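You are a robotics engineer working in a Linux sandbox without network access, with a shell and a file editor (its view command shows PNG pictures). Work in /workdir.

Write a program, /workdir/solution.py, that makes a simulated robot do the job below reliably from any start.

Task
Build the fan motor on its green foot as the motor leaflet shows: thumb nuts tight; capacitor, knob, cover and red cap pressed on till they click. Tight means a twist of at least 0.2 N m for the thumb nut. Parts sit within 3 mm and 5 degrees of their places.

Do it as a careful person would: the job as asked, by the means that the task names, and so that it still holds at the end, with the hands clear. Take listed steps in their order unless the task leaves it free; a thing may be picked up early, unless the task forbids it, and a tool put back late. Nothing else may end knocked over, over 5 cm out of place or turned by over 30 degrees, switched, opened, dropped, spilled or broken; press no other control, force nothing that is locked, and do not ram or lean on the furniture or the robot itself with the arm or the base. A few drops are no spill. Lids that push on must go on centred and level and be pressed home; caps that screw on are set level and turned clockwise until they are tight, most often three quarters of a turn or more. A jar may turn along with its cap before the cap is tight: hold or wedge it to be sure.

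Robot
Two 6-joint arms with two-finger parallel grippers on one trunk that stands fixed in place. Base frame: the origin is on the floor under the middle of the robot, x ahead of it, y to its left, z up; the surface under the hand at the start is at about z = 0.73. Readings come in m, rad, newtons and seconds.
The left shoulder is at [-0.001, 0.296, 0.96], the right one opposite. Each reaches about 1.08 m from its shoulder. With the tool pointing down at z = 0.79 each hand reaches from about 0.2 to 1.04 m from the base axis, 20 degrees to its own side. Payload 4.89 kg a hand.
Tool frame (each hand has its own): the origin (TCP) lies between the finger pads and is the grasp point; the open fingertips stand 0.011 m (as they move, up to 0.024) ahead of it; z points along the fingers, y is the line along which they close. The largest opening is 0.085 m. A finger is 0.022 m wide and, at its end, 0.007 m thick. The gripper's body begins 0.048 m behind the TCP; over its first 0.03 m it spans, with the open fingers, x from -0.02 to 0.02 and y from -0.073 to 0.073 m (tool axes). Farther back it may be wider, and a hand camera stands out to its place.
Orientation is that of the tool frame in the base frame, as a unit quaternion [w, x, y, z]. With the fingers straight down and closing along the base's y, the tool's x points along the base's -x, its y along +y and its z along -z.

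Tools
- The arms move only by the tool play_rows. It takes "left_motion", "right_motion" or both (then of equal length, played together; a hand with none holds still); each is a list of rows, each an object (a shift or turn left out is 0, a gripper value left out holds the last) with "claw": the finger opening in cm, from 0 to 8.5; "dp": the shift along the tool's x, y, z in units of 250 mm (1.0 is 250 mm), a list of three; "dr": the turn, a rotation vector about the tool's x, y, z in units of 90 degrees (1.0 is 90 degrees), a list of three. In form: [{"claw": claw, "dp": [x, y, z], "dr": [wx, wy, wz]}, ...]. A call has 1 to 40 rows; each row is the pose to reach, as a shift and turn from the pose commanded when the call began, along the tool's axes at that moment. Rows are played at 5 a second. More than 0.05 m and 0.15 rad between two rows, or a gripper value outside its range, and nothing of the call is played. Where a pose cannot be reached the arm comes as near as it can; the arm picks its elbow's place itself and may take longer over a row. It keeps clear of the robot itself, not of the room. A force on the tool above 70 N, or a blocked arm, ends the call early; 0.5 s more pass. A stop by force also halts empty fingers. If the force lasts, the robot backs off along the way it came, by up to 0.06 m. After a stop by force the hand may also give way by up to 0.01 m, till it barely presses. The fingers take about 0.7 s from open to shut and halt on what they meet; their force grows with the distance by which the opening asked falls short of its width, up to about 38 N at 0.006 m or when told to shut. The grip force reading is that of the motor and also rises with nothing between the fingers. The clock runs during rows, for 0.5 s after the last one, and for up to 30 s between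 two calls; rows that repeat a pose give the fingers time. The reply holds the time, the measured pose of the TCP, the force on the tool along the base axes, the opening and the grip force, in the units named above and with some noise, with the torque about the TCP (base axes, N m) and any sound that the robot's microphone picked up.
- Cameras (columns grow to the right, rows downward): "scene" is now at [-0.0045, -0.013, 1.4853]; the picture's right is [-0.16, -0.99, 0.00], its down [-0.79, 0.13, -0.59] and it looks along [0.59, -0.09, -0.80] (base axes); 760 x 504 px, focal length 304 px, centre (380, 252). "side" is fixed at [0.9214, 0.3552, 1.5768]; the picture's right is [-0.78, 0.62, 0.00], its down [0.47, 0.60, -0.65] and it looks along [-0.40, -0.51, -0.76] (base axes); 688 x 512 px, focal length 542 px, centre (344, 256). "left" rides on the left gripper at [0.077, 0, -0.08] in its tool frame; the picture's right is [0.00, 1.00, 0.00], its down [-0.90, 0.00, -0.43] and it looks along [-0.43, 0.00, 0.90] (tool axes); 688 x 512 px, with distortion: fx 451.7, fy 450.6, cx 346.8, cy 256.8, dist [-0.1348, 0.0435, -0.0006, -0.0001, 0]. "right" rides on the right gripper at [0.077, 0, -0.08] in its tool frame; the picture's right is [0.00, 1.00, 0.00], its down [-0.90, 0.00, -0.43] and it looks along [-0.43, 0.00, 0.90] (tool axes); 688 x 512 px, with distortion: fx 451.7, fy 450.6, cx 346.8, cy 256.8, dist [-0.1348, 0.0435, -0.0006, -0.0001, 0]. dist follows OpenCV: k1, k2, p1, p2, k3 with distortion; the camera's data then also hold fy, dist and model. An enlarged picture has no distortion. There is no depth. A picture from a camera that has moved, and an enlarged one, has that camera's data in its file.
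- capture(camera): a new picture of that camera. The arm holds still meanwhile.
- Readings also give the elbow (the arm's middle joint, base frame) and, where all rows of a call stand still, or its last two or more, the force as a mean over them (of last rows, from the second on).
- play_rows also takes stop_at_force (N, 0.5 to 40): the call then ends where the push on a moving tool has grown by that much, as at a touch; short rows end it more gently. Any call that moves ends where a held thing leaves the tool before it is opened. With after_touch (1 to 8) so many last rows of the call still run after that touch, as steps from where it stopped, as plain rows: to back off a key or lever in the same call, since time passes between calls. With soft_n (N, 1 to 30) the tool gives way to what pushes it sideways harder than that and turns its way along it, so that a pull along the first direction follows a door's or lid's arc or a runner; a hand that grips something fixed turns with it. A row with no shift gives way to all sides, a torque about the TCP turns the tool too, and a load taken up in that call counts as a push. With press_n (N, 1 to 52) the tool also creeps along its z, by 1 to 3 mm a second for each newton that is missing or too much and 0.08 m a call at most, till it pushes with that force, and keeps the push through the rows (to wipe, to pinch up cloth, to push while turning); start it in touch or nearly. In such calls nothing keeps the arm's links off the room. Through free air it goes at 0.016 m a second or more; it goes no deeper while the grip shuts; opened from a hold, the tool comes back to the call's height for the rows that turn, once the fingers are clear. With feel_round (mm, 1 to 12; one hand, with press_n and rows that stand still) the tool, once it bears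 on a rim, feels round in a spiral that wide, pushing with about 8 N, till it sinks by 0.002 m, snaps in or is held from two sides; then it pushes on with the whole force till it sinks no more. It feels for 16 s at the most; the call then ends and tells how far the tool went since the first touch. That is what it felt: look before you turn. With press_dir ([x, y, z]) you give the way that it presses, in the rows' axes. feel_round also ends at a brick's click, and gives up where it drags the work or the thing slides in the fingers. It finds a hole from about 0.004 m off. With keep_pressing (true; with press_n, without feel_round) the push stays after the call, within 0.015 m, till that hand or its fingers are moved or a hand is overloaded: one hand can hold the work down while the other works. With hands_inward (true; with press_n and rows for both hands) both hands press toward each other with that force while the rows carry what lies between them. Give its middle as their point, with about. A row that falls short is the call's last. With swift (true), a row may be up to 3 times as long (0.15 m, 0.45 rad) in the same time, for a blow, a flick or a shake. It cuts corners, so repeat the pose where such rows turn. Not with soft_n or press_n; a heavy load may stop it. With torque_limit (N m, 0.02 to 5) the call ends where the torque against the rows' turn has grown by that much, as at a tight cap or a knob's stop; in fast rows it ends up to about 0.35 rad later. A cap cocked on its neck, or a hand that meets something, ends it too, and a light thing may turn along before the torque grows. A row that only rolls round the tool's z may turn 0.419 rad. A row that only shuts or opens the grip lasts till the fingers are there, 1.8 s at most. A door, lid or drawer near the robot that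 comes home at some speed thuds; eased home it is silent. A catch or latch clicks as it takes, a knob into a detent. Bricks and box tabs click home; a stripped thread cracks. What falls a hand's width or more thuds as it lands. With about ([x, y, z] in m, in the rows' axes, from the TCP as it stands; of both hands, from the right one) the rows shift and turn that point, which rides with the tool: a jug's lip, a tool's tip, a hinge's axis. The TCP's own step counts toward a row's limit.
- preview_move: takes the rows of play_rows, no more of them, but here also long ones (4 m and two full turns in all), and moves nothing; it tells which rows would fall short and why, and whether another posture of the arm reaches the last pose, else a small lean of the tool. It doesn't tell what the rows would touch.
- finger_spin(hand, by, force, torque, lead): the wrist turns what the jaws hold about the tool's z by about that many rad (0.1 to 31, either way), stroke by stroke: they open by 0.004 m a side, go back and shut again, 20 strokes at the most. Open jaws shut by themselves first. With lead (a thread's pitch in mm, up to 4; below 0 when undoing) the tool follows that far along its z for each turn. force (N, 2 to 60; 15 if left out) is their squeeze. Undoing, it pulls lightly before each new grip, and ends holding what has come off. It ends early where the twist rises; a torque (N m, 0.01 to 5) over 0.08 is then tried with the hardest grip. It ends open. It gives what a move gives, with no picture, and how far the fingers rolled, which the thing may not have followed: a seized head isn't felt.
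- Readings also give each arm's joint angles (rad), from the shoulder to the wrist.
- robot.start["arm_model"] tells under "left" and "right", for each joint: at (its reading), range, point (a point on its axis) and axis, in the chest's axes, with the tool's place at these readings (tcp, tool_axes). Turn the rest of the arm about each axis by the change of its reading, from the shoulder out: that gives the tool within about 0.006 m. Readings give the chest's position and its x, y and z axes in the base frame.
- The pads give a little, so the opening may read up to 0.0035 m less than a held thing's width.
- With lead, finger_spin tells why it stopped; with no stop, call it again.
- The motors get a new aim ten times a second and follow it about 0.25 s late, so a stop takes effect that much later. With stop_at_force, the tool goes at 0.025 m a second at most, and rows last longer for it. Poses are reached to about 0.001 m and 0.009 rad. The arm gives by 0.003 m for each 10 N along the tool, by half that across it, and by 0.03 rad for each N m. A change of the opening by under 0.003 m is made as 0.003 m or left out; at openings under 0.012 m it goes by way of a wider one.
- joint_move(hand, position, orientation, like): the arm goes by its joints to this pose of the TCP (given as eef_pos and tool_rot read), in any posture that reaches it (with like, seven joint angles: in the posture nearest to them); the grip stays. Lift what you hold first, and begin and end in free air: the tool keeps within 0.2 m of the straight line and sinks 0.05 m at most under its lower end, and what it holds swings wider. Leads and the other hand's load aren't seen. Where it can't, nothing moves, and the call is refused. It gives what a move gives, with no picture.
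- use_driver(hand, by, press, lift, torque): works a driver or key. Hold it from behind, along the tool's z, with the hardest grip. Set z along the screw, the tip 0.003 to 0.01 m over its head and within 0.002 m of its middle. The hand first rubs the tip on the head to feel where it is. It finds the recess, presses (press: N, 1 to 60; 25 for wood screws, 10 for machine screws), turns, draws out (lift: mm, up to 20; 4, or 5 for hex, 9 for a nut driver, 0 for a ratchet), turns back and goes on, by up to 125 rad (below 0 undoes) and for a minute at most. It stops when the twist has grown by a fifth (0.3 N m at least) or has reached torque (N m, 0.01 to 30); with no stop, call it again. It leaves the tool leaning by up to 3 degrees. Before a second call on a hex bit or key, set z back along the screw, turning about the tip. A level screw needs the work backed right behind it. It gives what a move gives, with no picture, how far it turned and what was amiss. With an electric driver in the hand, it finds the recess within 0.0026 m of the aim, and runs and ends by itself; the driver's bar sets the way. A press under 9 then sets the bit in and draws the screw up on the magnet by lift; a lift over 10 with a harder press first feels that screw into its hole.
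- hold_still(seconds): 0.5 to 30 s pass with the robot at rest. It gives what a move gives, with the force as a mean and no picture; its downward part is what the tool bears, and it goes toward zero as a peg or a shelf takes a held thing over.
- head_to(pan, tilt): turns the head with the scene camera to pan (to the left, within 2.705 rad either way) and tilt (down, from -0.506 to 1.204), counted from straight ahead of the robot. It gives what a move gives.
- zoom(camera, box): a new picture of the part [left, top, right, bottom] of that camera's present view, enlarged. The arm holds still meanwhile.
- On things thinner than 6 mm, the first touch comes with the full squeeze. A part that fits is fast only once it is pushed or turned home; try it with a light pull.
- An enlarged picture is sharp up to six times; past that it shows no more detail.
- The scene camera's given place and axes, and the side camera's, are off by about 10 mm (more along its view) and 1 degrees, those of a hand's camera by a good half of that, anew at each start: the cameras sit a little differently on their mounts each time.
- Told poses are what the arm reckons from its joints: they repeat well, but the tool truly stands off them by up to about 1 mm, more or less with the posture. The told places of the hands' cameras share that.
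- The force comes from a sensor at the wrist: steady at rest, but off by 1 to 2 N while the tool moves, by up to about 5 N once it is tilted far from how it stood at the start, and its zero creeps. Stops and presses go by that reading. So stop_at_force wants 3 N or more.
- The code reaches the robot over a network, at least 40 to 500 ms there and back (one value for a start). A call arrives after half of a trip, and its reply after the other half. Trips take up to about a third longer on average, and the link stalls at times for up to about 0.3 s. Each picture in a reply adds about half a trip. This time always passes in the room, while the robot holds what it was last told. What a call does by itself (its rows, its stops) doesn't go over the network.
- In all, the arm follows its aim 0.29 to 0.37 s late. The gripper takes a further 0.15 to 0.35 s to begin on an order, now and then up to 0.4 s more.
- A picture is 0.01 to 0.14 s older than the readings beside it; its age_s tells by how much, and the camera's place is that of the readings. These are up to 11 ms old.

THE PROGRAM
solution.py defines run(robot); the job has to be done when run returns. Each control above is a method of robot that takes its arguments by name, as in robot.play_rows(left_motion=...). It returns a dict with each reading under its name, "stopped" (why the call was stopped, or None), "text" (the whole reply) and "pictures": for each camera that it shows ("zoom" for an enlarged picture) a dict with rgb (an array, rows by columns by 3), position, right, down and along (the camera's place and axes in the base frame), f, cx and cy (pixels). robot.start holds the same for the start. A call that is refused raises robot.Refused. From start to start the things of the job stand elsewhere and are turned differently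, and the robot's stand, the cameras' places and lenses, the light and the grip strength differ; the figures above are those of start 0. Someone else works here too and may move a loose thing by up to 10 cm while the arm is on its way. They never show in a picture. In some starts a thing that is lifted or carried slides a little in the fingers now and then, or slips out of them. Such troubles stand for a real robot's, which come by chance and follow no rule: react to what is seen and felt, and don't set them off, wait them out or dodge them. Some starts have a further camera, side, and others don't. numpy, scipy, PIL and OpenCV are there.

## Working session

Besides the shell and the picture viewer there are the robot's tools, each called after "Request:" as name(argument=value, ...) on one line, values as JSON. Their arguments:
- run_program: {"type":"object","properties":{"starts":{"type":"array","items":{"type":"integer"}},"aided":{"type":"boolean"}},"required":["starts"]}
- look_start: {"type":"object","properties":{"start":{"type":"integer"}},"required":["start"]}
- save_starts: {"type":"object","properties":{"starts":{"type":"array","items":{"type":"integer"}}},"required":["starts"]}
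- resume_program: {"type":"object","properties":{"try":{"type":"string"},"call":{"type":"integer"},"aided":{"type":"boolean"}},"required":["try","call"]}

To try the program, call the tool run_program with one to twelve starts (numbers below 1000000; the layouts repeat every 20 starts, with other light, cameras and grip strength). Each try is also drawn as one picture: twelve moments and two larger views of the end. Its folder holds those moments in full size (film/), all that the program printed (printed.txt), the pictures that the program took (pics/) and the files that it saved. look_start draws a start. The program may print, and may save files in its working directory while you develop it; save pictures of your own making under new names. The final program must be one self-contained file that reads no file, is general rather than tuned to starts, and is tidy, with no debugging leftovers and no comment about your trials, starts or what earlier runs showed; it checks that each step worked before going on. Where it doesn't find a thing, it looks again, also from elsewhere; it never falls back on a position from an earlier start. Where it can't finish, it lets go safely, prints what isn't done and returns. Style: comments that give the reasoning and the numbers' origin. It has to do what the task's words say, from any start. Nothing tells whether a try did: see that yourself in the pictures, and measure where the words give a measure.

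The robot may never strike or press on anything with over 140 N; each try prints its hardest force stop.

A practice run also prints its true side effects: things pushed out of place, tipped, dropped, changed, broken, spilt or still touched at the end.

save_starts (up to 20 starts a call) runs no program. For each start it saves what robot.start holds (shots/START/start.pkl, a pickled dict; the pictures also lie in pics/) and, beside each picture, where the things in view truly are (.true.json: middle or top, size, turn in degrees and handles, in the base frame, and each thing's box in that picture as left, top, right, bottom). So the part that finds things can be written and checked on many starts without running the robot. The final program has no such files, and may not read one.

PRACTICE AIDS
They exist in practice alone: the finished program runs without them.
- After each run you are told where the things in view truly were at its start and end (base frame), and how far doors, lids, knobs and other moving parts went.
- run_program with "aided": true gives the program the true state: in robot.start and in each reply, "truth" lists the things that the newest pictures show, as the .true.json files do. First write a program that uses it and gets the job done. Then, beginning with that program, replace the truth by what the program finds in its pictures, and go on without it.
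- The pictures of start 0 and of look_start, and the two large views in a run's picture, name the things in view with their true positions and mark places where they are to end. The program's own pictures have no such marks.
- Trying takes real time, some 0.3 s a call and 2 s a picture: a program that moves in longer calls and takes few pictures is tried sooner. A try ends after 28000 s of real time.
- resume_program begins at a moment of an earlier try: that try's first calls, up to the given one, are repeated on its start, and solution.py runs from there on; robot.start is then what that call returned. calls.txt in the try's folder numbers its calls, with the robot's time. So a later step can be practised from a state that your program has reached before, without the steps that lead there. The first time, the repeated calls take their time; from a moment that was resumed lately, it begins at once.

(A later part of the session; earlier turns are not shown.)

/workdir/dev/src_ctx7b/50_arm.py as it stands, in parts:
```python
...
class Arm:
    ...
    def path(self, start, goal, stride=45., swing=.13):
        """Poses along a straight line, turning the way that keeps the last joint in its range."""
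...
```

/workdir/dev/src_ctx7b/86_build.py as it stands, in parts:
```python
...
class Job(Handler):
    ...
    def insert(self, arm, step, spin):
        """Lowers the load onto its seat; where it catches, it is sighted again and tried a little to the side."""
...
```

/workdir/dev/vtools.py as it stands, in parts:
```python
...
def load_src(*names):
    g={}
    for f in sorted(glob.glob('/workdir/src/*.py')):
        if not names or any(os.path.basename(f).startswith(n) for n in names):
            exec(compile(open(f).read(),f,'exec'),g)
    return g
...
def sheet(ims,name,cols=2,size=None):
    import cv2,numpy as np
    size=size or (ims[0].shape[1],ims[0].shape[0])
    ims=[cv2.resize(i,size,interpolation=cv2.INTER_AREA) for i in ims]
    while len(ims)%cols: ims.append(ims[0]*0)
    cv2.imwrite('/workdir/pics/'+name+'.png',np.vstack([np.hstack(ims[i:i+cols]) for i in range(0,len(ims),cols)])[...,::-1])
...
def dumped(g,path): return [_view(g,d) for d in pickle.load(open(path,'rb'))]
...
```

```bash
cd /workdir && cat src/50_arm.py; cat dev/lg dev/vtools.py dev/t20.py dev/t21.py dev/t35.py
```

```text
# ---------------------------------------------------------------------------------------------
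# The hands and arms
# ---------------------------------------------------------------------------------------------

DOWN = np.diag([-1., 1, -1])
CAMERA = Pose((77, 0, -80), np.column_stack([Y, vec(-.9026, 0, -.4305), vec(-.4305, 0, .9026)]))


def fingertip(opening):
    """How far the tips are ahead of the TCP: the fingers swing on links of 57.15 mm."""
    return math.sqrt(57.15 ** 2 - (opening / 2 - 5.4) ** 2) - 32.45


@functools.lru_cache(None)
def hand_shape(opening, body=True):
    """The fingers in the tool's frame at an opening in whole mm; with body, also palm, camera and wrist."""
    shape, tip, pad = Shape(), fingertip(opening), opening / 2
    for side in (-1, 1):
        shape.solid(Pose((0, side * (pad + 3.4), tip - 19)), (11, 3.4, 19))
        shape.solid(Pose((0, side * (pad + 10), tip - 24)), (11, 3.4, 18.6))
        # The joints of the linkage: two on the finger, the knuckle, and one on the body.
        inner, outer = vec(0, pad + 7.8, tip - 44.7), vec(0, pad + 25.7, tip - 51.2)
        knuckle = vec(0, 62 - .1 * (85 - opening) * (1 - opening / 42), -92 + .3 * (85 - opening))
        for a, b, wide in ((inner, outer, 14), (outer, knuckle, 14), (inner, vec(0, 12.7, -76.6), 19.5)):
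            a, b = a * [1, side, 1], b * [1, side, 1]
            shape.solid(Pose((a + b) / 2, rot(shortest_turn(Z, unit(a - b)))), (wide, 6, norm(a - b) / 2 + 4))
    if not body:
        return shape
    shape.solid(Pose((0, 0, -55)), (20, 22, 7)).solid(Pose((0, 0, -77)), (20, 50, 15))
    shape.solid(Pose((-45, 0, -100)), (12, 18, 20)).solid(Pose((62, 0, -106)), (25, 10, 12))
    shape.solid(CAMERA @ Pose((0, 0, -17)), (22, 17, 16))
    return shape.tube(39, -190, -84, top=None, bottom=None).tube(55, -320, -190, top=None, bottom=None)


@functools.lru_cache(None)
def hand_skin(opening):
    return hand_shape(opening).skin(20)


def pad_faces():
    """The grey sides of the wide open pads, which the hand's camera always has in view."""
    shape = Shape(1.)
    for side in (-1, 1):
        corners = vec((10.8, 44.2, 7.3), (10.8, 49.3, 7.3), (10.8, 49.3, -26.9), (10.8, 44.2, -26.9)) * [1, side, 1]
        for a, b in zip(corners, np.roll(corners, 1, 0)):
            shape.line(a, b, X, X)
    return shape


PADS = pad_faces()


def in_sight(point, tool):
    """The robot's stand reaches out to x = 163 at z = 800, and hides the table's edge from a camera over it."""
    eye = tool(CAMERA.p)
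    return np.interp(800, (point[2], max(eye[2], point[2] + 1)), (point[0], eye[0])) > 180


def told_camera(shot):
    u, _, vt = np.linalg.svd(np.column_stack([shot['right'], shot['down'], shot['along']]))
    return Pose(1000 * np.asarray(shot['position']), u @ vt)


def lean_and_yaw(R):
    """Splits a tool's orientation into a lean from straight down and a turn about the vertical."""
    lean = shortest_turn(Z, -R[:, 2])
    return lean, Pose(R=R @ DOWN).yaw


class Arm:
    """One arm with its gripper and camera.

    aim is the commanded pose and pose the measured one. Both are shifted by bias, which makes
    the two arms agree on where the foot is. mount is the error of the camera's told place.
    load is the part in the fingers, hold the way it was taken, and held its pose in the tool's frame.
    """

    def __init__(self, robot, side):
        self.robot, self.side, self.sign = robot, side, 1 if side == 'left' else -1
        self.base, self.rest = vec(60, 420 * self.sign, 960), Pose((420, 520 * self.sign, 1150), DOWN)
        self.bias, self.mount, self.wood = np.zeros(3), Pose(), None
        self.load, self.hold, self.held, self.clicks = None, None, None, 0
        self.read(robot.start)
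        self.aim = self.pose
        shot = robot.start['pictures'][side]
        self.lens, self.focal = self.pose.inv() @ told_camera(shot), shot['f']

    def read(self, reply):
        w, x, y, z = reply[self.side + '_tool_rot']
        self.pose = Pose(1000 * vec(*reply[self.side + '_eef_pos']) + self.bias,
                         Rotation.from_quat([x, y, z, w]).as_matrix())
        self.force = vec(*reply[self.side + '_wrist_force'])
        self.torque = vec(*reply[self.side + '_torque'])
        self.opening = min(1000 * reply[self.side + '_grip_width'], 85)
        self.stopped, self.text = reply.get('stopped'), reply.get('text', '')
        self.clicks += any(line.startswith('heard') and ('snap' in line or 'click' in line)
                           for line in self.text.splitlines())

    def has_load(self):
        """The pads give by up to 3.5 mm; fingers that stand narrower or wider have lost their hold."""
        return max(self.hold.width - 6, 1) < self.opening < self.hold.width + 3

    def finger_ends(self):
        y, z = self.opening / 2 + 3.5, fingertip(self.opening)
        return self.pose(vec(*((x, side * y, z) for x in (-9, 0, 9) for side in (-1, 1))))

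    def wrist(self, tool):
        """The middles of the wrist's two joints and the forearm's end, with sizes from the arm's model."""
        last = tool.p - 242 * tool.axis
        out = (last - self.base) * [1, 1, 0]
        # The wrist stands 134 mm beside the upright plane in which the arm bends.
        side = heading(math.atan2(out[1], out[0]) + self.sign * math.asin(134 / max(norm(out), 134)) + PI / 2)
        middle = last - 100 * unit(np.cross(tool.axis, side))
        return np.array([last, middle, middle + 127 * self.sign * side])

    def twist(self, tool):
        """The last joint's angle, which can't pass 3.05 rad either way."""
        last, middle, _ = self.wrist(tool)
        x, y, _ = (last - middle) @ tool.R
        return math.atan2(-y, -x)

    def strain(self, tool):
        """How awkward a pose is for the arm; infinite where it is too far, too near or too twisted."""
        last, _, end = self.wrist(tool)
        stretch, twist = norm(end - self.base), self.twist(tool)
        # Upper arm and forearm are 817 mm together; within 275 mm the hand meets the shoulder.
        if stretch > 808 or norm((last - self.base)[:2]) < 275 or abs(twist) > 2.85:
            return math.inf
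        return .05 * twist ** 2 + (max(abs(stretch - 520) - 130, 0) / 200) ** 2

    def path(self, start, goal, stride=45., swing=.13):
        """Poses along a straight line, turning the way that keeps the last joint in its range."""
        (lean0, yaw0), (lean1, yaw1) = lean_and_yaw(start.R), lean_and_yaw(goal.R)
        turn = self.twist(goal) - self.twist(start)
        turn += wrap(yaw1 - yaw0 - turn)
        n = math.ceil(max(norm(goal.p - start.p) / stride, math.hypot(norm(lean1 - lean0), turn) / swing, 1))
        return [Pose(start.p + t * (goal.p - start.p),
                     rot(lean0 + t * (lean1 - lean0)) @ rot(Z * (yaw0 + t * turn)) @ DOWN)
                for t in np.arange(1, n + 1) / n]

    def route(self, goals, **pace):
        return [pose for a, b in zip([self.aim, *goals], goals) for pose in self.path(a, b, **pace)]

    def rows(self, poses):
        rows, last = [], vec(0, 0, 0)
        for step in (self.aim.inv() @ pose for pose in poses):
            # Past half a turn, a turn goes on the way that it was going.
            turn = rotvec(step.R)
            last = min((turn, turn - 2 * PI * unit(turn)), key=lambda either: norm(either - last))
            rows.append({'dp': (step.p / 250).tolist(), 'dr': (last / (PI / 2)).tolist()})
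        return rows

    def reaches(self, goals):
        rows = self.rows(self.route(goals[:-2:1 + len(goals) // 20] + goals[-2:], stride=400., swing=1.))
        return 'fall short' not in self.robot.preview_move(**{self.side + '_motion': rows})['text']

    def play(self, poses, opening=None, **options):
        """Plays the poses, in as many calls as they need; False if it was stopped or fell short."""
        while poses:
            # A row's turn counts from the call's start, so a call stays under half a turn.
            part = list(itertools.takewhile(lambda pose: norm(rotvec(self.aim.R.T @ pose.R)) < 2.9, poses[:40]))
            poses, rows = poses[len(part):], self.rows(part)
            if opening is not None:
                rows = [{**row, 'claw': float(np.clip(opening, 0, 85)) / 10} for row in rows]
            self.read(self.robot.play_rows(**{self.side + '_motion': rows}, **options))
            if 'out of reach' in self.text or 'now the measured' in self.text:
                self.aim = self.pose
                return False
            if self.stopped:
                # The commanded pose stays on the rows' line, as far along as the tool got.
                way = [self.aim, *(pose for a, b in zip([self.aim, *part], part) for pose in self.path(a, b, .2, .003))]
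                self.aim = min(way, key=lambda pose: norm(pose.p - self.pose.p) + 30 * norm(pose.R - self.pose.R))
                return False
            self.aim = part[-1]
        return True

    def move(self, *goals, opening=None, rest=1, stride=45., swing=.13, **options):
        poses = self.route(goals, stride=stride, swing=swing)
        return self.play(poses + poses[-1:] * rest, opening, **options)

    def recheck_aim(self):
        """A stop leaves some doubt about the commanded pose; in free air it is nearly the measured one."""
        if norm(self.aim.p - self.pose.p) > 3 or norm(rotvec(self.aim.R.T @ self.pose.R)) > .015:
            log('AIM off', self.side, self.aim.p - self.pose.p, rotvec(self.aim.R @ self.pose.R.T) * 1000)  # DEV
            self.aim = self.pose

    def toward(self, goal):
        """The aim that makes the measured pose come to goal, if its error stays as it is."""
        return Pose(self.aim.p + goal.p - self.pose.p, goal.R @ self.pose.R.T @ self.aim.R)

    def feel(self, goal, force=6.):
        """Moves slowly to a pose; False if the hand met something on the way."""
        return self.move(self.toward(goal), stop_at_force=force)

    def roll(self, angle, sink=0., rest=0, **options):
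        """Turns the hand clockwise, seen from behind, while it sinks along its fingers."""
        n = math.ceil(abs(angle) / .4 + 1e-6)
        poses = [self.aim.spun(t * angle).backed(-t * sink) for t in np.arange(1, n + 1) / n]
        return self.play(poses + poses[-1:] * rest, **options)

    def grip(self, opening):
        self.play([self.aim] * 2, opening)

    def look(self, at=None, radius=None):
        """A picture; enlarged to a ball about a point, if one is given."""
        size = vec(688, 512)
        low, high = 0 * size, size
        if at is not None:
            local = (self.pose @ self.lens @ self.mount).inv()(at)
            depth = max(local[2], 30)
            slope = local[:2] / depth
            half = np.clip(self.focal * radius / depth / size[1], 1 / 12, .5) * size
            # The box is given in the raw picture, which has barrel distortion.
            middle = np.clip(size / 2 + self.focal * slope * (1 - .12 * min(slope @ slope, 1)), half, size - half)
            low, high = middle - half, middle + half
        shot = self.robot.zoom(camera=self.side, box=[int(v) for v in (*low, *high)])['pictures']['zoom']
        view = View(shot['rgb'], None, shot['f'], (shot['cx'] - .5, shot['cy'] - .5), arm=self)
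        view.told, view.opening = told_camera(shot), self.opening
        self.place(view)
        self.pose = view.tool
        return view

    def place(self, view):
        """Sets a view's camera and the fingers in it, by what is now known of the arm's errors."""
        told = view.told.shifted(self.bias)
        view.camera, view.tool = told @ self.mount, told @ self.lens.inv()
        view.blockers = [(hand_shape(round(view.opening), False), view.tool)]
#!/bin/bash
# lg RUN.START [from-pattern [lines]] : the log without the calls;  LG=1 keeps the calls
a=${1%.*}; b=${1#*.}; f=$(printf "/workdir/runs/%03d_start%s/log.txt" $a $b)
if [ -z "$LG" ]; then c="grep -v ^#\|^.......[^ ]*zzz"; grep -v '^#\|^       ' $f; else cat $f; fi | awk -v p="$2" -v n="${3:-9999}" 'p==""||$0~p{s=1} s&&k++<n' | cut -c1-${W:-175}
import sys,pickle,glob,json,os,time
def load_src(*names):
    g={}
    for f in sorted(glob.glob('/workdir/src/*.py')):
        if not names or any(os.path.basename(f).startswith(n) for n in names):
            exec(compile(open(f).read(),f,'exec'),g)
    return g
def draw(view,items,blockers=(),scale=1):
    import cv2,numpy as np
    im=cv2.resize(view.rgb,None,fx=scale,fy=scale,interpolation=cv2.INTER_CUBIC) if scale!=1 else view.rgb.copy()
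    cols=[(0,255,0),(255,0,255),(0,255,255),(255,0,0),(0,0,255)]
    for k,(sh,po) in enumerate(items):
        _,px,_,_,w=view.edges(sh,po,blockers)
        for u,v in (px+.5)*scale-.5: cv2.circle(im,(int(round(u*8)),int(round(v*8))),7,cols[k%5],-1,cv2.LINE_AA,3)
    return im
def sheet(ims,name,cols=2,size=None):
    import cv2,numpy as np
    size=size or (ims[0].shape[1],ims[0].shape[0])
    ims=[cv2.resize(i,size,interpolation=cv2.INTER_AREA) for i in ims]
    while len(ims)%cols: ims.append(ims[0]*0)
    cv2.imwrite('/workdir/pics/'+name+'.png',np.vstack([np.hstack(ims[i:i+cols]) for i in range(0,len(ims),cols)])[...,::-1])
def load_views(g,path):
    out=[]
    for d in pickle.load(open(path,'rb')):
        tool=g['Pose'](*d['tool']);told=g['Pose'](*d['told'])
        v=g['View'](d['rgb'],told,d['f'],d['centre'],[(g['hand_shape'](round(d['opening']),False),tool)])
        v.told,v.tool,v.opening,v.side=told,tool,d['opening'],d['side'];out.append(v)
    return out
def survey_of(g,r):
    M=pickle.load(open('/workdir/dev/mounts2.pkl','rb'))
    if isinstance(r,int): r=[k for k in M if k.endswith('_start%d'%r)][-1]
    S=load_views(g,'/workdir/'+r+'/survey.pkl');P=g['Pose']
    mid=(M[r]['left'][0][0]+M[r]['right'][0][0])/2;mid[2]=730
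    for v in S:
        b=mid-M[r][v.side][0][0]
        v.camera=(v.told@P(*M[r][v.side][1])).shifted(b);v.blockers=[(v.blockers[0][0],v.tool.shifted(b))]
    import types,numpy as np
    foot=P(mid,M[r]['right'][0][1]);gx,gy=np.meshgrid(np.arange(-200,200,5.),np.arange(-450,250,5.));pts=foot(np.column_stack([gx.ravel(),gy.ravel(),0*gx.ravel()]))
    for side in('left','right'):
        V=[v for v in S if v.side==side];arm=types.SimpleNamespace(wood=np.median(np.vstack([g['colours_at'](v,pts) for v in V]),0))
        for v in V: v.arm=arm
    return S,foot
def topmap(pts,foot,scale=.8,low=(-280,-640),high=(420,360)):
    import cv2,numpy as np
    H,W=int((high[0]-low[0])*scale),int((high[1]-low[1])*scale)
    im=np.zeros((H,W,3),np.uint8);pts=pts[np.argsort(pts[:,2])]
    col=cv2.applyColorMap(np.uint8(np.clip(np.sqrt(np.maximum(pts[:,2:]-730,0)/280),0,1)*255),cv2.COLORMAP_TURBO)[:,0,::-1]
    r=((high[0]-(pts[:,0]-foot.p[0]))*scale).astype(int);c=((high[1]-(pts[:,1]-foot.p[1]))*scale).astype(int)
    ok=(r>=0)&(r<H-1)&(c>=0)&(c<W-1)
    for a,b in((0,0),(0,1),(1,0),(1,1)): im[r[ok]+a,c[ok]+b]=col[ok]
    return im
NAMES={'ball bearing':'bearing','wound stator':'stator','shaft sleeve':'sleeve','dust collar':'collar','fan wheel':'fan','shaft cap':'red cap'}
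def truth_of(s):
    import numpy as np
    out=[]
    for f in glob.glob(f'/workdir/shots/{s%20}/pics/*.true.json'):
        for t in json.load(open(f))['things']:
            n=NAMES.get(t['name'],t['name']);c=np.array(t['centre'])*1000
            if not any(n==m and np.linalg.norm(c-d)<5 for m,d,_ in out): out.append((n,c,t['tilt']))
    return out
def _view(g,d):
    import cv2,types
    P=g['Pose'];tool=P(*d['tool'])
    v=g['View'](cv2.imdecode(d['png'],1),P(*d['camera']),d['f'],d['centre'],[(g['hand_shape'](round(d['opening']),False),tool)],types.SimpleNamespace(wood=d['wood']))
    v.tool,v.opening=tool,d['opening'];return v
def dumped(g,path): return [_view(g,d) for d in pickle.load(open(path,'rb'))]
def shape_named(g,n):
    if isinstance(n,list): return g['Assembly']([(shape_named(g,a),g['Pose'](*b)) for a,b in n])
    return g['FOOT'] if n=='FOOT' else kind_named(g,n).shape
def kind_named(g,n): return next(k for k in g.values() if isinstance(k,g['Kind']) and k.name==n)
def dbgv(g,path):
    d=pickle.load(open(path,'rb'));f=lambda L:[(shape_named(g,a),g['Pose'](*b)) for a,b in L]
    return _view(g,d),f(d['items']),f(d['blockers'])
def bench_of(g,path):
    st=pickle.load(open(path,'rb'));b=g['Bench']();P=g['Pose']
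    b.foot=P(*st['foot']);b.clutter=st['clutter'].astype(float);b.sites=st['sites'];b.used=st['used']
    if 'board' in st: b.board=st['board'].astype(float)
    else:
        import numpy as np
        B=b.foot@P((-10.5,-287.7,0));b.board=B(np.array([p for p in g['BOARD'].skin() if p[2]>1]))
        b.clutter=b.clutter[(g['cKDTree'](b.board[:,:2]).query(b.clutter[:,:2])[0]>=12)|(b.clutter[:,2]>745)];b.drop_specks()
    for name,p,built,ex in st['things']:
        t=g['Thing'](kind_named(g,name),P(*p));t.built=built;t.examined=ex;b.things.append(t)
    return b
def rss(tag=''):
# best_fit on dumped examine rounds:  t20.py RUN.START[:dump,dump] ...
import sys,re;sys.path.insert(0,'dev')
from vtools import *
G=load_src('1','2','3','4','5','6');globals().update(G)
np.set_printoptions(precision=1,suppress=True,linewidth=200)
def aim_of(V):
    A=0;b=0
    for v in V:
        d=unit(v.ray(v.size/2));M=np.eye(3)-np.outer(d,d);A=A+M;b=b+M@v.camera.p
    return np.linalg.solve(A,b)
def rounds(run):
    d='runs/%03d_start%s'%(int(run.split('.')[0]),run.split('.')[1]);state=None;n=None
    for l in open(d+'/log.txt'):
        if l.startswith('== state'): state=l.split()[2]
        m=re.match(r'dump (\d+) round',l)
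        if m: n=int(m[1])
        m=re.match(r'examine ([a-z ]+) \d',l)
        if m: yield d,n,m[1],state
if __name__=='__main__':
  ims=[]
  for a in sys.argv[1:]:
    run,_,only=a.partition(':')
    for d,n,name,state in rounds(run):
        if only and str(n) not in only.split(','): continue
        V=dumped(G,f'{d}/views/{n}_round.pkl');k=kind_named(G,name);at=aim_of(V)
        b=bench_of(G,f'{d}/state_{state or 0}.pkl')
        b.things=[t for t in b.things if not(t.kind is k and not t.built and norm(t.middle-at)<150)]
        t=time.time();reach=k.radius+16
        sv=Survey(V,at-reach,at+reach,step=float(np.clip(k.radius/15,1,2)))
        m,P=sv.best_fit(k,b)
        if P is None: print(run,n,name,at,'none');continue
        print(run,n,name,f'{m:.2f}',P(k.middle),round(math.degrees(P.tilt)),f'low {k.bottom(P)-730:.1f} {time.time()-t:.0f}s',' '.join(f'{e:.0f}/{mm:.2f}/{math.degrees(p.tilt):.0f}' for e,mm,p in sorted(sv.found,key=first,reverse=True)[:6]),flush=True)
        if only: ims+=[draw(v,[(k.shape,P)],b.blockers(at)) for v in V[:4]]
  if ims: sheet(ims,'t',4,(400,298))
# planner on saved states: t21.py RUN.START[:state]
import sys;sys.path.insert(0,'dev')
from vtools import *
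G=load_src();globals().update(G)
np.set_printoptions(precision=1,suppress=True,linewidth=200)
class Fake:
    start=pickle.load(open('shots/0/start.pkl','rb'))
    def preview_move(s,**k):
        assert all(len(v)<=40 for v in k.values()); return {'text':'ok'}
def show(w,th,p,d):
    if not p: print('  ',w,'NO PLAN',th.kind.name,th.middle,round(math.degrees(th.pose.tilt)),f'{d:.1f}s');return
    h=p.take.hold;lean=math.degrees(math.atan2(-h.pose.axis[0],-h.pose.axis[2]))
    print('  ',w,th.kind.name,th.middle,round(math.degrees(th.pose.tilt)),p.arm.side,f'lean {lean:.0f} w {h.width:.0f} cost {h.cost:.1f} low {lowest(p.take.tool,h.width)-730:.1f} tilts {math.degrees(p.take.tilt):.0f} {math.degrees(p.put.tilt):.0f} crowd {p.take.crowding:.2f} {p.put.crowding:.2f} {d:.1f}s',flush=True)
def job_of(b):
    job=Job(Fake());job.bench=b
    for a in job.arms: a.aim=a.pose=a.rest
    return job
def trial(job,th,st,always=False):
    t=time.time();p=job.plan_building(th,st)
    if p and (always or p.take.crowding>1 or time.time()-t>4): show('build',th,p,time.time()-t)
    if not p:
        t=time.time();p=job.plan_staging(th,st);show('stage',th,p,time.time()-t)
        t=time.time();p=job.plan_freeing(th);show('free',th,p,time.time()-t)
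if __name__=='__main__':
  for s in sys.argv[1:]:
    print(s);fp,fR,th,rel=pickle.load(open(f'dev/scene{s}.pkl','rb'))
    b=Bench();job=job_of(b);b.foot=Pose(fp,fR);b.clutter=spread_evenly(rel[rel[:,2]>735],2.5);b.forget(b.foot(FOOT_SKIN));b.drop_specks()
    for n,p,R in th:
        P=Pose(p,R);k=kind_named(G,n)
        if P.tilt<.25 and n!='cover': P=P.turned(shortest_turn(P.axis,Z),P(k.middle))
        b.add(k,at_rest(k,P))
    b.drop_specks()
    for st in STEPS:
        loose=b.loose(st.kind)
        if not loose: continue
        th=loose[0];trial(job,th,st);th.pose=b.foot@st.seat;th.built=True
import sys;sys.path.insert(0,'dev')
from t28 import *
ims=[]
for d,i in [('023_start31',3),('023_start32',3)]:
    b=bench_of(G,f'runs/{d}/state_{i}.pkl');job=job_of(b);k=STEPS[i].kind;th=min(b.loose(k),key=lambda t:t.middle[1])
    T=time.time();p,once=job.plan_next(th,STEPS[i]);show(str(once),th,p,time.time()-T)
    t=p.take;pts=t.tool(hand_shape(round(t.hold.wide)).skin(3));ims.append(top(b,th.middle,[pts[pts[:,2]<775]],R=120))
    print('    spare',hand_gaps(t.tool,t.hold.wide,t.known).min(),'hits',np.clip(.4-hand_gaps(t.tool,t.hold.wide,t.clutter)/10,0,1).sum(),'walls',np.sum(hand_gaps(t.tool,t.hold.wide,t.walls)<1))
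sheet(ims,'t',2)
```

```bash
cd /workdir && W=170 dev/lg 24.21 | tail -75; ls runs/024_start21 runs/024_start21/views
```

```text
examine silver end shield 4 [ 186.58 -116.12  803.19] [(-99, 0.09, '[ 223.04 -151.37  828.42]', 109), (-99, 0.12, '[ 223.66 -139.83  830.18]', 109), (-99, 0.06, '[ 222.15
dump 57 round
examine silver end shield 4 [660.76 170.05 780.56] [(-99, 0.06, '[634.23 188.53 778.3 ]', 108), (-99, 0.03, '[628.31 174.21 782.32]', 108), (-99, 0.04, '[630.06 179.13 78
dump 58 round
examine silver end shield 3 [200.55 321.21 787.63] [(-91, 0.23, '[213.05 330.32 792.36]', 71), (-92, 0.13, '[221.67 320.61 786.64]', 109), (-93, 0.25, '[214.86 327.24 797
dump 59 round
examine silver end shield 4 [200.37 166.23 786.99] [(-88, 0.03, '[234.   202.04 800.73]', 91), (-99, 0.04, '[233.24 173.68 824.31]', 91), (-99, 0.06, '[232.52 153.31 837.
dump 60 round
examine silver end shield 3 [182.61 -45.32 792.86] [(-89, 0.14, '[201.63 -39.55 815.77]', 106), (-99, 0.09, '[216.15  -7.22 847.35]', 90), (-99, 0.06, '[197.91 -73.52 784
dump 61 round
examine silver end shield 4 [637.93   8.49 780.32] [(-71, 0.04, '[613.17  43.01 785.46]', 106), (-83, 0.05, '[609.5   29.82 784.46]', 107), (-99, 0.04, '[605.57  27.95 77
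dump 62 round
examine thumb nut 4 [ 616.27 -144.    757.55] [(11, 0.43, '[ 616.28 -140.59  762.71]', 91), (9, 0.21, '[ 611.34 -144.37  745.3 ]', 88), (7, 0.28, '[ 617.08 -142.57  742.4
dump 63 round
examine thumb nut 4 [ 401.71 -263.41  745.38] [(21, 0.61, '[ 408.89 -268.81  743.43]', 102), (7, 0.3, '[ 403.87 -262.11  746.23]', 110), (3, 0.21, '[ 401.74 -262.86  749.
dump 64 round
examine knob 4 [ 479.23 -348.05  738.52] [(178, 0.85, '[ 479.4  -348.31  737.81]', 0), (177, 0.86, '[ 479.41 -348.27  737.79]', 1), (175, 0.86, '[ 479.4  -348.25  737.76]
SETBACK no silver end shield was found
dump 65 survey
stock: missing ['silver end shield', 'thumb nut'] 
    fan 1.02 [580.9 344.3 730. ] lean [-0.  0.] yaw 49.3 
    terminal block 1.00 [ 536.24 -222.46  736.1 ] lean [ 0.73 18.83] yaw 137.6 
    thumb nut 0.99 [ 520.98 -271.94  740.3 ] lean [-0.  0.] yaw -0.0 
    collar 0.98 [543.23 -36.   730.  ] lean [-0.  0.] yaw 0.0 
    cover 0.98 [ 391.85 -273.25  741.07] lean [-0.  0.] yaw 28.7 
    thumb nut 0.97 [ 326.06 -290.19  740.48] lean [-0.  0.] yaw -0.0 
    thumb nut 0.96 [550.15 129.19 730.  ] lean [-0.  0.] yaw -0.0 
    capacitor 0.95 [ 231.65 -330.31  742.55] lean [-82.73  35.44] yaw -113.2 
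    red cap 0.82 [566.34  86.1  730.  ] lean [-0.  0.] yaw 0.0 
    knob 0.79 [ 478.33 -350.94  734.55] lean [-19.91   9.41] yaw -115.3
dump 66 round
examine silver end shield 3 [ 185.45 -262.14  800.48] [(-49, 0.28, '[ 186.21 -227.1   834.72]', 71), (-93, 0.24, '[ 174.92 -232.2   801.13]', 71), (-95, 0.29, '[ 200.49 -
AIM off left [ 0.33 -0.3  -1.04] [ 2.63 -3.88 15.03]
dump 67 round
examine silver end shield 3 [ 184.92 -165.11  798.92] [(-99, 0.13, '[ 200.58 -172.13  813.71]', 107), (-99, 0.06, '[ 220.89 -153.66  817.75]', 124), (-99, 0.14, '[ 200.07
dump 68 round
examine silver end shield 3 [ 185.16 -205.29  799.61] [(-99, 0.08, '[ 220.54 -190.51  803.22]', 69), (-99, 0.05, '[ 222.56 -217.36  807.36]', 109), (-99, 0.06, '[ 219.05 
dump 69 round
examine silver end shield 4 [ 185.58 -109.1   800.6 ] [(-99, 0.09, '[ 222.77 -144.52  819.52]', 111), (-99, 0.08, '[ 223.07 -144.09  824.79]', 109), (-99, 0.04, '[ 217.17
dump 70 round
examine silver end shield 4 [183.13  12.52 793.98] [(-99, 0.22, '[186.15   4.16 798.25]', 93), (-99, 0.08, '[212.45 -20.67 833.76]', 91), (-99, 0.12, '[152.07  49.32 773.
dump 71 round
examine silver end shield 3 [182.51 -67.34 792.54] [(-67, 0.32, '[189.02 -85.76 842.54]', 91), (-98, 0.27, '[189.36 -70.95 807.49]', 91), (-99, 0.07, '[219.   -97.66 819.
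Traceback (most recent call last):
  File "solution.py", line 2400, in run
    job.build()
    ~~~~~~~~~^^
  File "solution.py", line 2384, in build
    self.do(step)
    ~~~~~~~^^^^^^
  File "solution.py", line 2366, in do
    self.attempt(step)
    ~~~~~~~~~~~~^^^^^^
  File "solution.py", line 2329, in attempt
    thing = self.choose(step.kind)
  File "solution.py", line 2137, in choose
    self.take_stock(self.wanted())
    ~~~~~~~~~~~~~~~^^^^^^^^^^^^^^^
  File "solution.py", line 1665, in take_stock
    self.pick_out(kind, survey, 7)
    ~~~~~~~~~~~~~^^^^^^^^^^^^^^^^^
  File "solution.py", line 1669, in pick_out
    return next(filter(None, (self.examine(kind, at) for at in survey.suspects(kind, self.bench)[:visits])), None)
  File "solution.py", line 1669, in <genexpr>
    return next(filter(None, (self.examine(kind, at) for at in survey.suspects(kind, self.bench)[:visits])), None)
  File "solution.py", line 1674, in examine
    views = self.views_round(at, reach)
  File "solution.py", line 1544, in views_round
    views.append(arm.look(at, radius))
  File "solution.py", line 908, in look
    shot = self.robot.zoom(camera=self.side, box=[int(v) for v in (*low, *high)])['pictures']['zoom']
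  File "solution.py", line 2420, in call
    if t - T0 > OPT.get('cap', 4500): raise RuntimeError('dev cap')
RuntimeError: dev cap

runs/024_start21:
calls.txt
dbg
dbgv
film
film.png
log.txt
pics
printed.txt
solution.py
state_0.json
state_0.pkl
state_1.json
state_1.pkl
state_2.json
state_2.pkl
state_3.json
state_3.pkl
state_4.json
state_4.pkl
state_5.json
state_5.pkl
state_6.json
state_6.pkl
views

runs/024_start21/views:
10_round.pkl
11_round.pkl
12_round.pkl
13_round.pkl
14_round.pkl
15_round.pkl
16_round.pkl
17_round.pkl
18_round.pkl
19_round.pkl
1_survey.pkl
20_round.pkl
21_survey.pkl
22_round.pkl
23_round.pkl
24_round.pkl
25_round.pkl
26_round.pkl
27_round.pkl
28_round.pkl
29_round.pkl
2_round.pkl
30_round.pkl
31_round.pkl
32_round.pkl
33_survey.pkl
34_round.pkl
35_round.pkl
36_round.pkl
37_round.pkl
38_round.pkl
39_round.pkl
3_round.pkl
40_round.pkl
41_round.pkl
42_survey.pkl
43_round.pkl
44_round.pkl
45_round.pkl
46_round.pkl
47_round.pkl
48_round.pkl
49_round.pkl
4_round.pkl
50_round.pkl
51_round.pkl
52_round.pkl
53_round.pkl
54_survey.pkl
55_round.pkl
56_round.pkl
57_round.pkl
58_round.pkl
59_round.pkl
5_round.pkl
60_round.pkl
61_round.pkl
62_round.pkl
63_round.pkl
64_round.pkl
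65_survey.pkl
66_round.pkl
67_round.pkl
68_round.pkl
69_round.pkl
6_round.pkl
70_round.pkl
71_round.pkl
7_round.pkl
8_round.pkl
9_survey.pkl
```

```bash
cd /workdir && W=230 dev/lg 24.21 "== state 6" 26; ls runs/024_start21/dbg | tail -22; cat dev/dv.py dev/harness.py
```

```text
== state 6 after call 299 t=446.9 real 956 cpu 139 276 151
PLAN build silver end shield right lean -0 width 25.8 cost 0.00 tip 33.5 crowd 0.00 0.08 doubt 0.0
    take [394.19 230.96 787.71] lean [-0.  0.] yaw 34.9 
    put [408.76  90.96 856.  ] lean [ 0. -0.] yaw 22.5
AIM off right [ 6.17 -0.76 -3.3 ] [2. 8. 4.]
hover: merit 1.01 colour 1.00 flip [536, -41] moved [ 0.58 -0.19 -0.1 ] [394.77 230.78 729.9 ] lean [ 0.04 -0.  ] yaw 12.4
at grasp: err [-0.23  0.12 -0.41]
SETBACK the silver end shield is not in the fingers
dump 6 round
examine silver end shield 4 [407.51 105.98 898.55] [(-99, 0.09, '[444.74  97.5  949.46]', 91), (-99, 0.12, '[394.45 102.41 846.94]', 109), (-99, 0.08, '[418.18 105.11 854.91]', 108)]
dump 7 round
dump 8 round
examine silver end shield 4 [363.14 108.33 811.91] [(-99, 0.35, '[363.51 108.43 811.34]', 69), (-99, 0.33, '[369.61 107.75 807.65]', 123), (-99, 0.22, '[390.36  99.2  833.45]', 109)]
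dump 9 survey
stock: missing ['silver end shield', 'thumb nut', 'knob'] 
    fan 1.03 [580.84 344.09 730.  ] lean [-0.  0.] yaw 49.3 
    thumb nut 1.02 [ 520.84 -272.03  740.49] lean [-0.  0.] yaw 0.0 
    terminal block 1.00 [ 536.14 -222.53  736.07] lean [ 0.66 18.75] yaw 137.7 
    cover 1.00 [ 391.71 -273.24  741.22] lean [-0.  0.] yaw 28.8 
    collar 1.00 [543.08 -35.95 730.  ] lean [-0.  0.] yaw -0.0 
    thumb nut 0.99 [ 325.99 -290.24  740.72] lean [-0.  0.] yaw -0.0 
    capacitor 0.95 [ 231.71 -330.11  742.55] lean [-82.66  35.59] yaw -113.3 
    thumb nut 0.94 [550.22 129.23 730.  ] lean [-0.  0.] yaw -0.0 
    red cap 0.86 [566.34  86.36 730.  ] lean [-0.  0.] yaw -0.0
dump 10 round
examine silver end shield 3 [ 183.78 -255.69  794.94] [(-62, 0.27, '[ 187.62 -237.68  840.99]', 72), (-75, 0.14, '[ 216.62 -266.86  780.59]', 106), (-76, 0.3, '[ 187.68 -279.23  840.86]', 72)]
082_examine_thumb_nut_0.47.jpg
083_examine_thumb_nut_0.47.jpg
084_examine_thumb_nut_1.03.jpg
085_examine_thumb_nut_1.03.jpg
086_examine_thumb_nut_1.03.jpg
087_examine_thumb_nut_1.03.jpg
088_examine_knob_0.87.jpg
089_examine_knob_0.87.jpg
090_examine_knob_0.87.jpg
091_examine_knob_0.87.jpg
092_examine_thumb_nut_0.43.jpg
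093_examine_thumb_nut_0.43.jpg
094_examine_thumb_nut_0.43.jpg
095_examine_thumb_nut_0.43.jpg
096_examine_thumb_nut_0.61.jpg
097_examine_thumb_nut_0.61.jpg
098_examine_thumb_nut_0.61.jpg
099_examine_thumb_nut_0.61.jpg
100_examine_knob_0.85.jpg
101_examine_knob_0.85.jpg
102_examine_knob_0.85.jpg
103_examine_knob_0.85.jpg
import sys,glob,cv2,numpy as np,os
# dv.py [run] a b c-d ... : contact sheet of dbg pictures
args=sys.argv[1:]
run=sorted(glob.glob('/workdir/runs/*'))[-1]
if args and args[0].startswith('r') and args[0][1].isdigit():
    a,_,b=args[0][1:].partition('.');run=glob.glob('/workdir/runs/%03d_start%s'%(int(a),b or '*'))[0];args=args[1:]
fs=sorted(glob.glob(run+'/dbg/*'))
if not args: print(' '.join(os.path.basename(f)[:-4] for f in fs));sys.exit()
sel=[]
for a in args:
    if a[0].isdigit():
        lo,_,hi=a.partition('-');sel+=[f for f in fs if int(lo)<=int(os.path.basename(f)[:3])<=int(hi or lo)]
    elif a[0]=='-': sel+=fs[int(a):]
    else: sel+=[f for f in fs if a in os.path.basename(f)]
cols=2 if len(sel)<=4 else 3 if len(sel)<=9 else 4
size={2:(688,512),3:(500,372),4:(380,283)}[cols]
ims=[cv2.resize(cv2.imread(f),size,interpolation=cv2.INTER_AREA) for f in sel]
while len(ims)%cols: ims.append(ims[0]*0)
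cv2.imwrite('/workdir/pics/t.png',np.vstack([np.hstack(ims[i:i+cols]) for i in range(0,len(ims),cols)]))
# ---- development harness ----
import pickle, time, os, json, traceback
np.set_printoptions(precision=2, suppress=True, linewidth=200)
LOG = open('log.txt', 'w')
T0 = time.time()
def log(*a): print(*a, file=LOG, flush=True)
def pz(P): return f'{P.p} lean {np.degrees(shortest_turn(Z, P.axis if P.axis[2] > -.3 else -P.axis))[:2]} yaw {math.degrees(P.yaw if P.axis[2] > -.3 else lean_and_yaw(P.R)[1]):.1f}'
class Proxy:
    def __init__(s, robot, n=0): s.robot = robot; s.start = robot.start; s.Refused = robot.Refused; s.n = n; s.t = 0
    def __getattr__(s, name):
        def call(**kw):
            t = time.time(); s.n += 1
            if t - T0 > OPT.get('cap', 4500): raise RuntimeError('dev cap')
            r = getattr(s.robot, name)(**kw)
            s.t = r.get('time_s', s.t)
            opts = {k: v for k, v in kw.items() if not k.endswith('_motion')}
            line = f'#{s.n} [{time.time()-T0:.0f}s +{time.time()-t:.1f}] {name} {opts if name not in ("zoom",) else kw["camera"]}'
            for h in ('left', 'right'):
                if (h + '_motion' in kw or kw.get('hand') == h) and h + '_eef_pos' in r:
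                    m = kw.get(h + '_motion', [{}])
                    line += f' {h[0].upper()} n={len(m)} claw={m[-1].get("claw", -1):.2f} t={r["time_s"]} p={np.array(r[h+"_eef_pos"])*1000} f={r[h+"_wrist_force"]} tq={r[h+"_torque"]} w={r[h+"_grip_width"]*1000:.1f} g={r[h+"_grasp_force"]}'
            if name not in ('zoom', 'capture'):
                extra = [l for l in r['text'].split('\n') if l and not l.startswith(('left_', 'right_', 'time_s', 'chest', 'head', 'left joints', 'right joints'))]
                if name == 'preview_move' and 'fall short' not in r['text']: extra = ['ok']
                if extra: line += '\n       ' + ' | '.join(extra)[:420]
            if name != 'preview_move' or 'fall short' in r['text']: log(line)
            return r
        return call
NDBG = [0]
def dbg(name, view, items, blockers=()):
    im = view.rgb.copy(); cols = [(0,255,0),(255,0,255),(0,255,255),(255,0,0),(0,0,255)]
    for k, (sh, po) in enumerate(items):
        for u, v in view.edges(sh, po, blockers)[1]: cv2.circle(im, (int(round(u*8)), int(round(v*8))), 6, cols[k % 5], -1, cv2.LINE_AA, 3)
    NDBG[0] += 1
    cv2.putText(im, f'{NDBG[0]} {name}', (5, 20), 0, .6, (255, 255, 255), 2)
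    os.makedirs('dbg', exist_ok=True); cv2.imwrite(f'dbg/{NDBG[0]:03d}_{name.replace(" ", "_")}.jpg', im[..., ::-1])
    def nm(sh): return [(nm(a), plain(b)) for a, b in sh.parts] if isinstance(sh, Assembly) else 'FOOT' if sh is FOOT else next(k.name for k in KINDS_BY_NAME.values() if k.shape is sh)
    if not name.startswith('examine'):
        os.makedirs('dbgv', exist_ok=True); v = view
        pickle.dump(dict(png=cv2.imencode('.png', v.rgb)[1], camera=plain(v.camera), tool=plain(v.tool), opening=v.opening, f=v.f, centre=v.centre, wood=v.arm.wood,
                         items=[(nm(a), plain(b)) for a, b in items], blockers=[(nm(a), plain(b)) for a, b in blockers]), open(f'dbgv/{NDBG[0]:03d}_{name.replace(" ", "_")}.pkl', 'wb'))
KINDS_BY_NAME = {k.name: k for k in globals().values() if isinstance(k, Kind)}
def plain(P): return (P.p, P.R)
OPT = json.load(open('/workdir/dev/opt.json'))
def save_state(job, tag):
    b = job.bench
    st = dict(n=job.robot.n, foot=plain(b.foot), clutter=b.clutter.astype(np.float32), board=b.board.astype(np.float32), sites=b.sites, used=b.used,
              things=[(t.kind.name, plain(t.pose), t.built, t.examined) for t in b.things],
              steps=[b.things.index(s.thing) if s.thing else None for s in STEPS],
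              arms=[(plain(a.mount), plain(a.aim), a.bias, a.wood, a.lens.p, a.lens.R, a.focal) for a in job.arms])
    json.dump(dict(t=job.robot.t, p=job.arms[0].pose.p.tolist()), open(f'state_{tag}.json', 'w'))
def load_state(job, path):
    st = pickle.load(open(path, 'rb')); b = job.bench; job.robot.n = st['n']
    b.foot = Pose(*st['foot']); b.clutter = st['clutter'].astype(float); b.board = st.get('board', b.board).astype(float); b.things = []; b.sites = st['sites']; b.used = st['used']
    for name, P, built, ex in st['things']:
        t = Thing(KINDS_BY_NAME[name], Pose(*P)); t.built = built; t.examined = ex; b.things.append(t)
    for s, i in zip(STEPS, st['steps']): s.thing = None if i is None else b.things[i]
    for a, (m, aim, bias, wood, lp, lR, f) in zip(job.arms, st['arms']):
        a.mount = Pose(*m); a.aim = Pose(*aim); a.bias = bias; a.wood = wood; a.lens = Pose(lp, lR); a.focal = f; a.pose = a.pose.shifted(bias)
def dev_job(robot):
    proxy = Proxy(robot)
    if robot.start['time_s'] > 1:
        proxy.start = dict(robot.start); proxy.start['pictures'] = pickle.load(open('/workdir/shots/0/start.pkl', 'rb'))['pictures']
    job = Job(proxy)
    if robot.start['time_s'] > 1: load_state(job, '/workdir/runs/' + OPT['resume'])
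    return job
NDUMP = [0]
def dump_views(views, name):
    NDUMP[0] += 1; os.makedirs('views', exist_ok=True); log(f'dump {NDUMP[0]} {name}')
    pickle.dump([dict(png=cv2.imencode('.png', v.rgb)[1], camera=plain(v.camera), tool=plain(v.tool), opening=v.opening, f=v.f, centre=v.centre, wood=v.arm.wood) for v in views], open(f'views/{NDUMP[0]}_{name}.pkl', 'wb'))
def log_plan(what, thing, plan):
    h = plan.take.hold; lean = math.degrees(math.atan2(-h.pose.axis[0], -h.pose.axis[2]))
    log(f'PLAN {what} {thing.kind.name} {plan.arm.side} lean {lean:.0f} width {h.width:.1f} cost {h.cost:.2f} tip {h.pose(Z * fingertip(h.width))[2]:.1f} crowd {plan.take.crowding:.2f} {plan.put.crowding:.2f} doubt {plan.take.doubt:.1f}\n    take', pz(plan.take.tool), '\n    put', pz(plan.put.tool))
```

```bash
cd /workdir && python - <<'E'
import sys;sys.path.insert(0,'dev')
from vtools import *
G=load_src('1','2','3','4','5','6');globals().update(G)
V=dumped(G,'runs/024_start21/views/8_round.pkl')
sheet([v.rgb for v in V],'t',2)
E
LG=1 W=200 dev/lg 24.21 "== state 6" 24 | grep -v zoom | tail -14
```

```text
#309 [972s +1.0] play_rows {} R n=2 claw=-1.00 t=461.7 p=[394.2 230.9 805.5] f=[-0.3, 0.0, 0.4] tq=[0.01, -0.03, 0.03] w=35.8 g=0.0
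#310 [973s +1.2] play_rows {'stop_at_force': 6.0} R n=2 claw=-1.00 t=463.4 p=[394.2 230.8 787.2] f=[-0.3, 0.2, 0.7] tq=[-0.02, -0.04, 0.03] w=35.8 g=0.0
at grasp: err [-0.23  0.12 -0.41]
#311 [975s +2.4] play_rows {} R n=2 claw=0.00 t=465.2 p=[394.1 230.8 787.3] f=[0.0, 0.2, 0.6] tq=[0.04, -0.03, 0.02] w=24.0 g=38.4
#312 [977s +1.3] play_rows {'stop_at_force': 12.0} R n=1 claw=-1.00 t=466.3 p=[394.2 230.8 795.2] f=[-0.2, -0.5, -1.6] tq=[0.08, -0.01, 0.0] w=24.0 g=38.9
#313 [978s +1.7] play_rows {} R n=3 claw=-1.00 t=467.7 p=[394.  230.5 812.5] f=[-0.1, -0.1, -0.7] tq=[0.03, -0.01, -0.02] w=24.0 g=38.7
#315 [984s +5.7] play_rows {} R n=14 claw=-1.00 t=470.4 p=[407.  105.8 949.3] f=[-0.3, -0.3, 1.0] tq=[0.04, -0.03, 0.0] w=0.0 g=31.6
       stopped in row 10 (right hand): the held thing left the tool; the commanded pose is now the measured one
SETBACK the silver end shield is not in the fingers
#316 [986s +1.3] play_rows {} R n=2 claw=3.58 t=472.2 p=[407.  106.  949.5] f=[-0.3, 0.1, 0.5] tq=[0.0, -0.03, 0.0] w=35.8 g=0.1
#317 [987s +1.1] play_rows {} R n=4 claw=-1.00 t=473.8 p=[406.8 105.9 988.9] f=[-0.3, -0.1, 0.4] tq=[0.02, -0.05, -0.01] w=35.8 g=0.0
#319 [991s +3.6] play_rows {} R n=17 claw=-1.00 t=478.2 p=[ 419.6 -519.9 1149.6] f=[-0.1, 0.2, 1.0] tq=[-0.03, -0.01, -0.01] w=35.8 g=0.2
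#322 [996s +4.9] play_rows {} L n=24 claw=8.50 t=484.2 p=[ 425.7  112.2 1016.6] f=[0.2, 0.4, -0.2] tq=[-0.07, 0.04, 0.02] w=85.1 g=0.0
#326 [1000s +2.1] play_rows {} L n=14 claw=8.50 t=488.4 p=[ 403.5  122.7 1016.7] f=[1.0, 0.5, -0.6] tq=[-0.07, 0.14, -0.01] w=85.1 g=0.1
```

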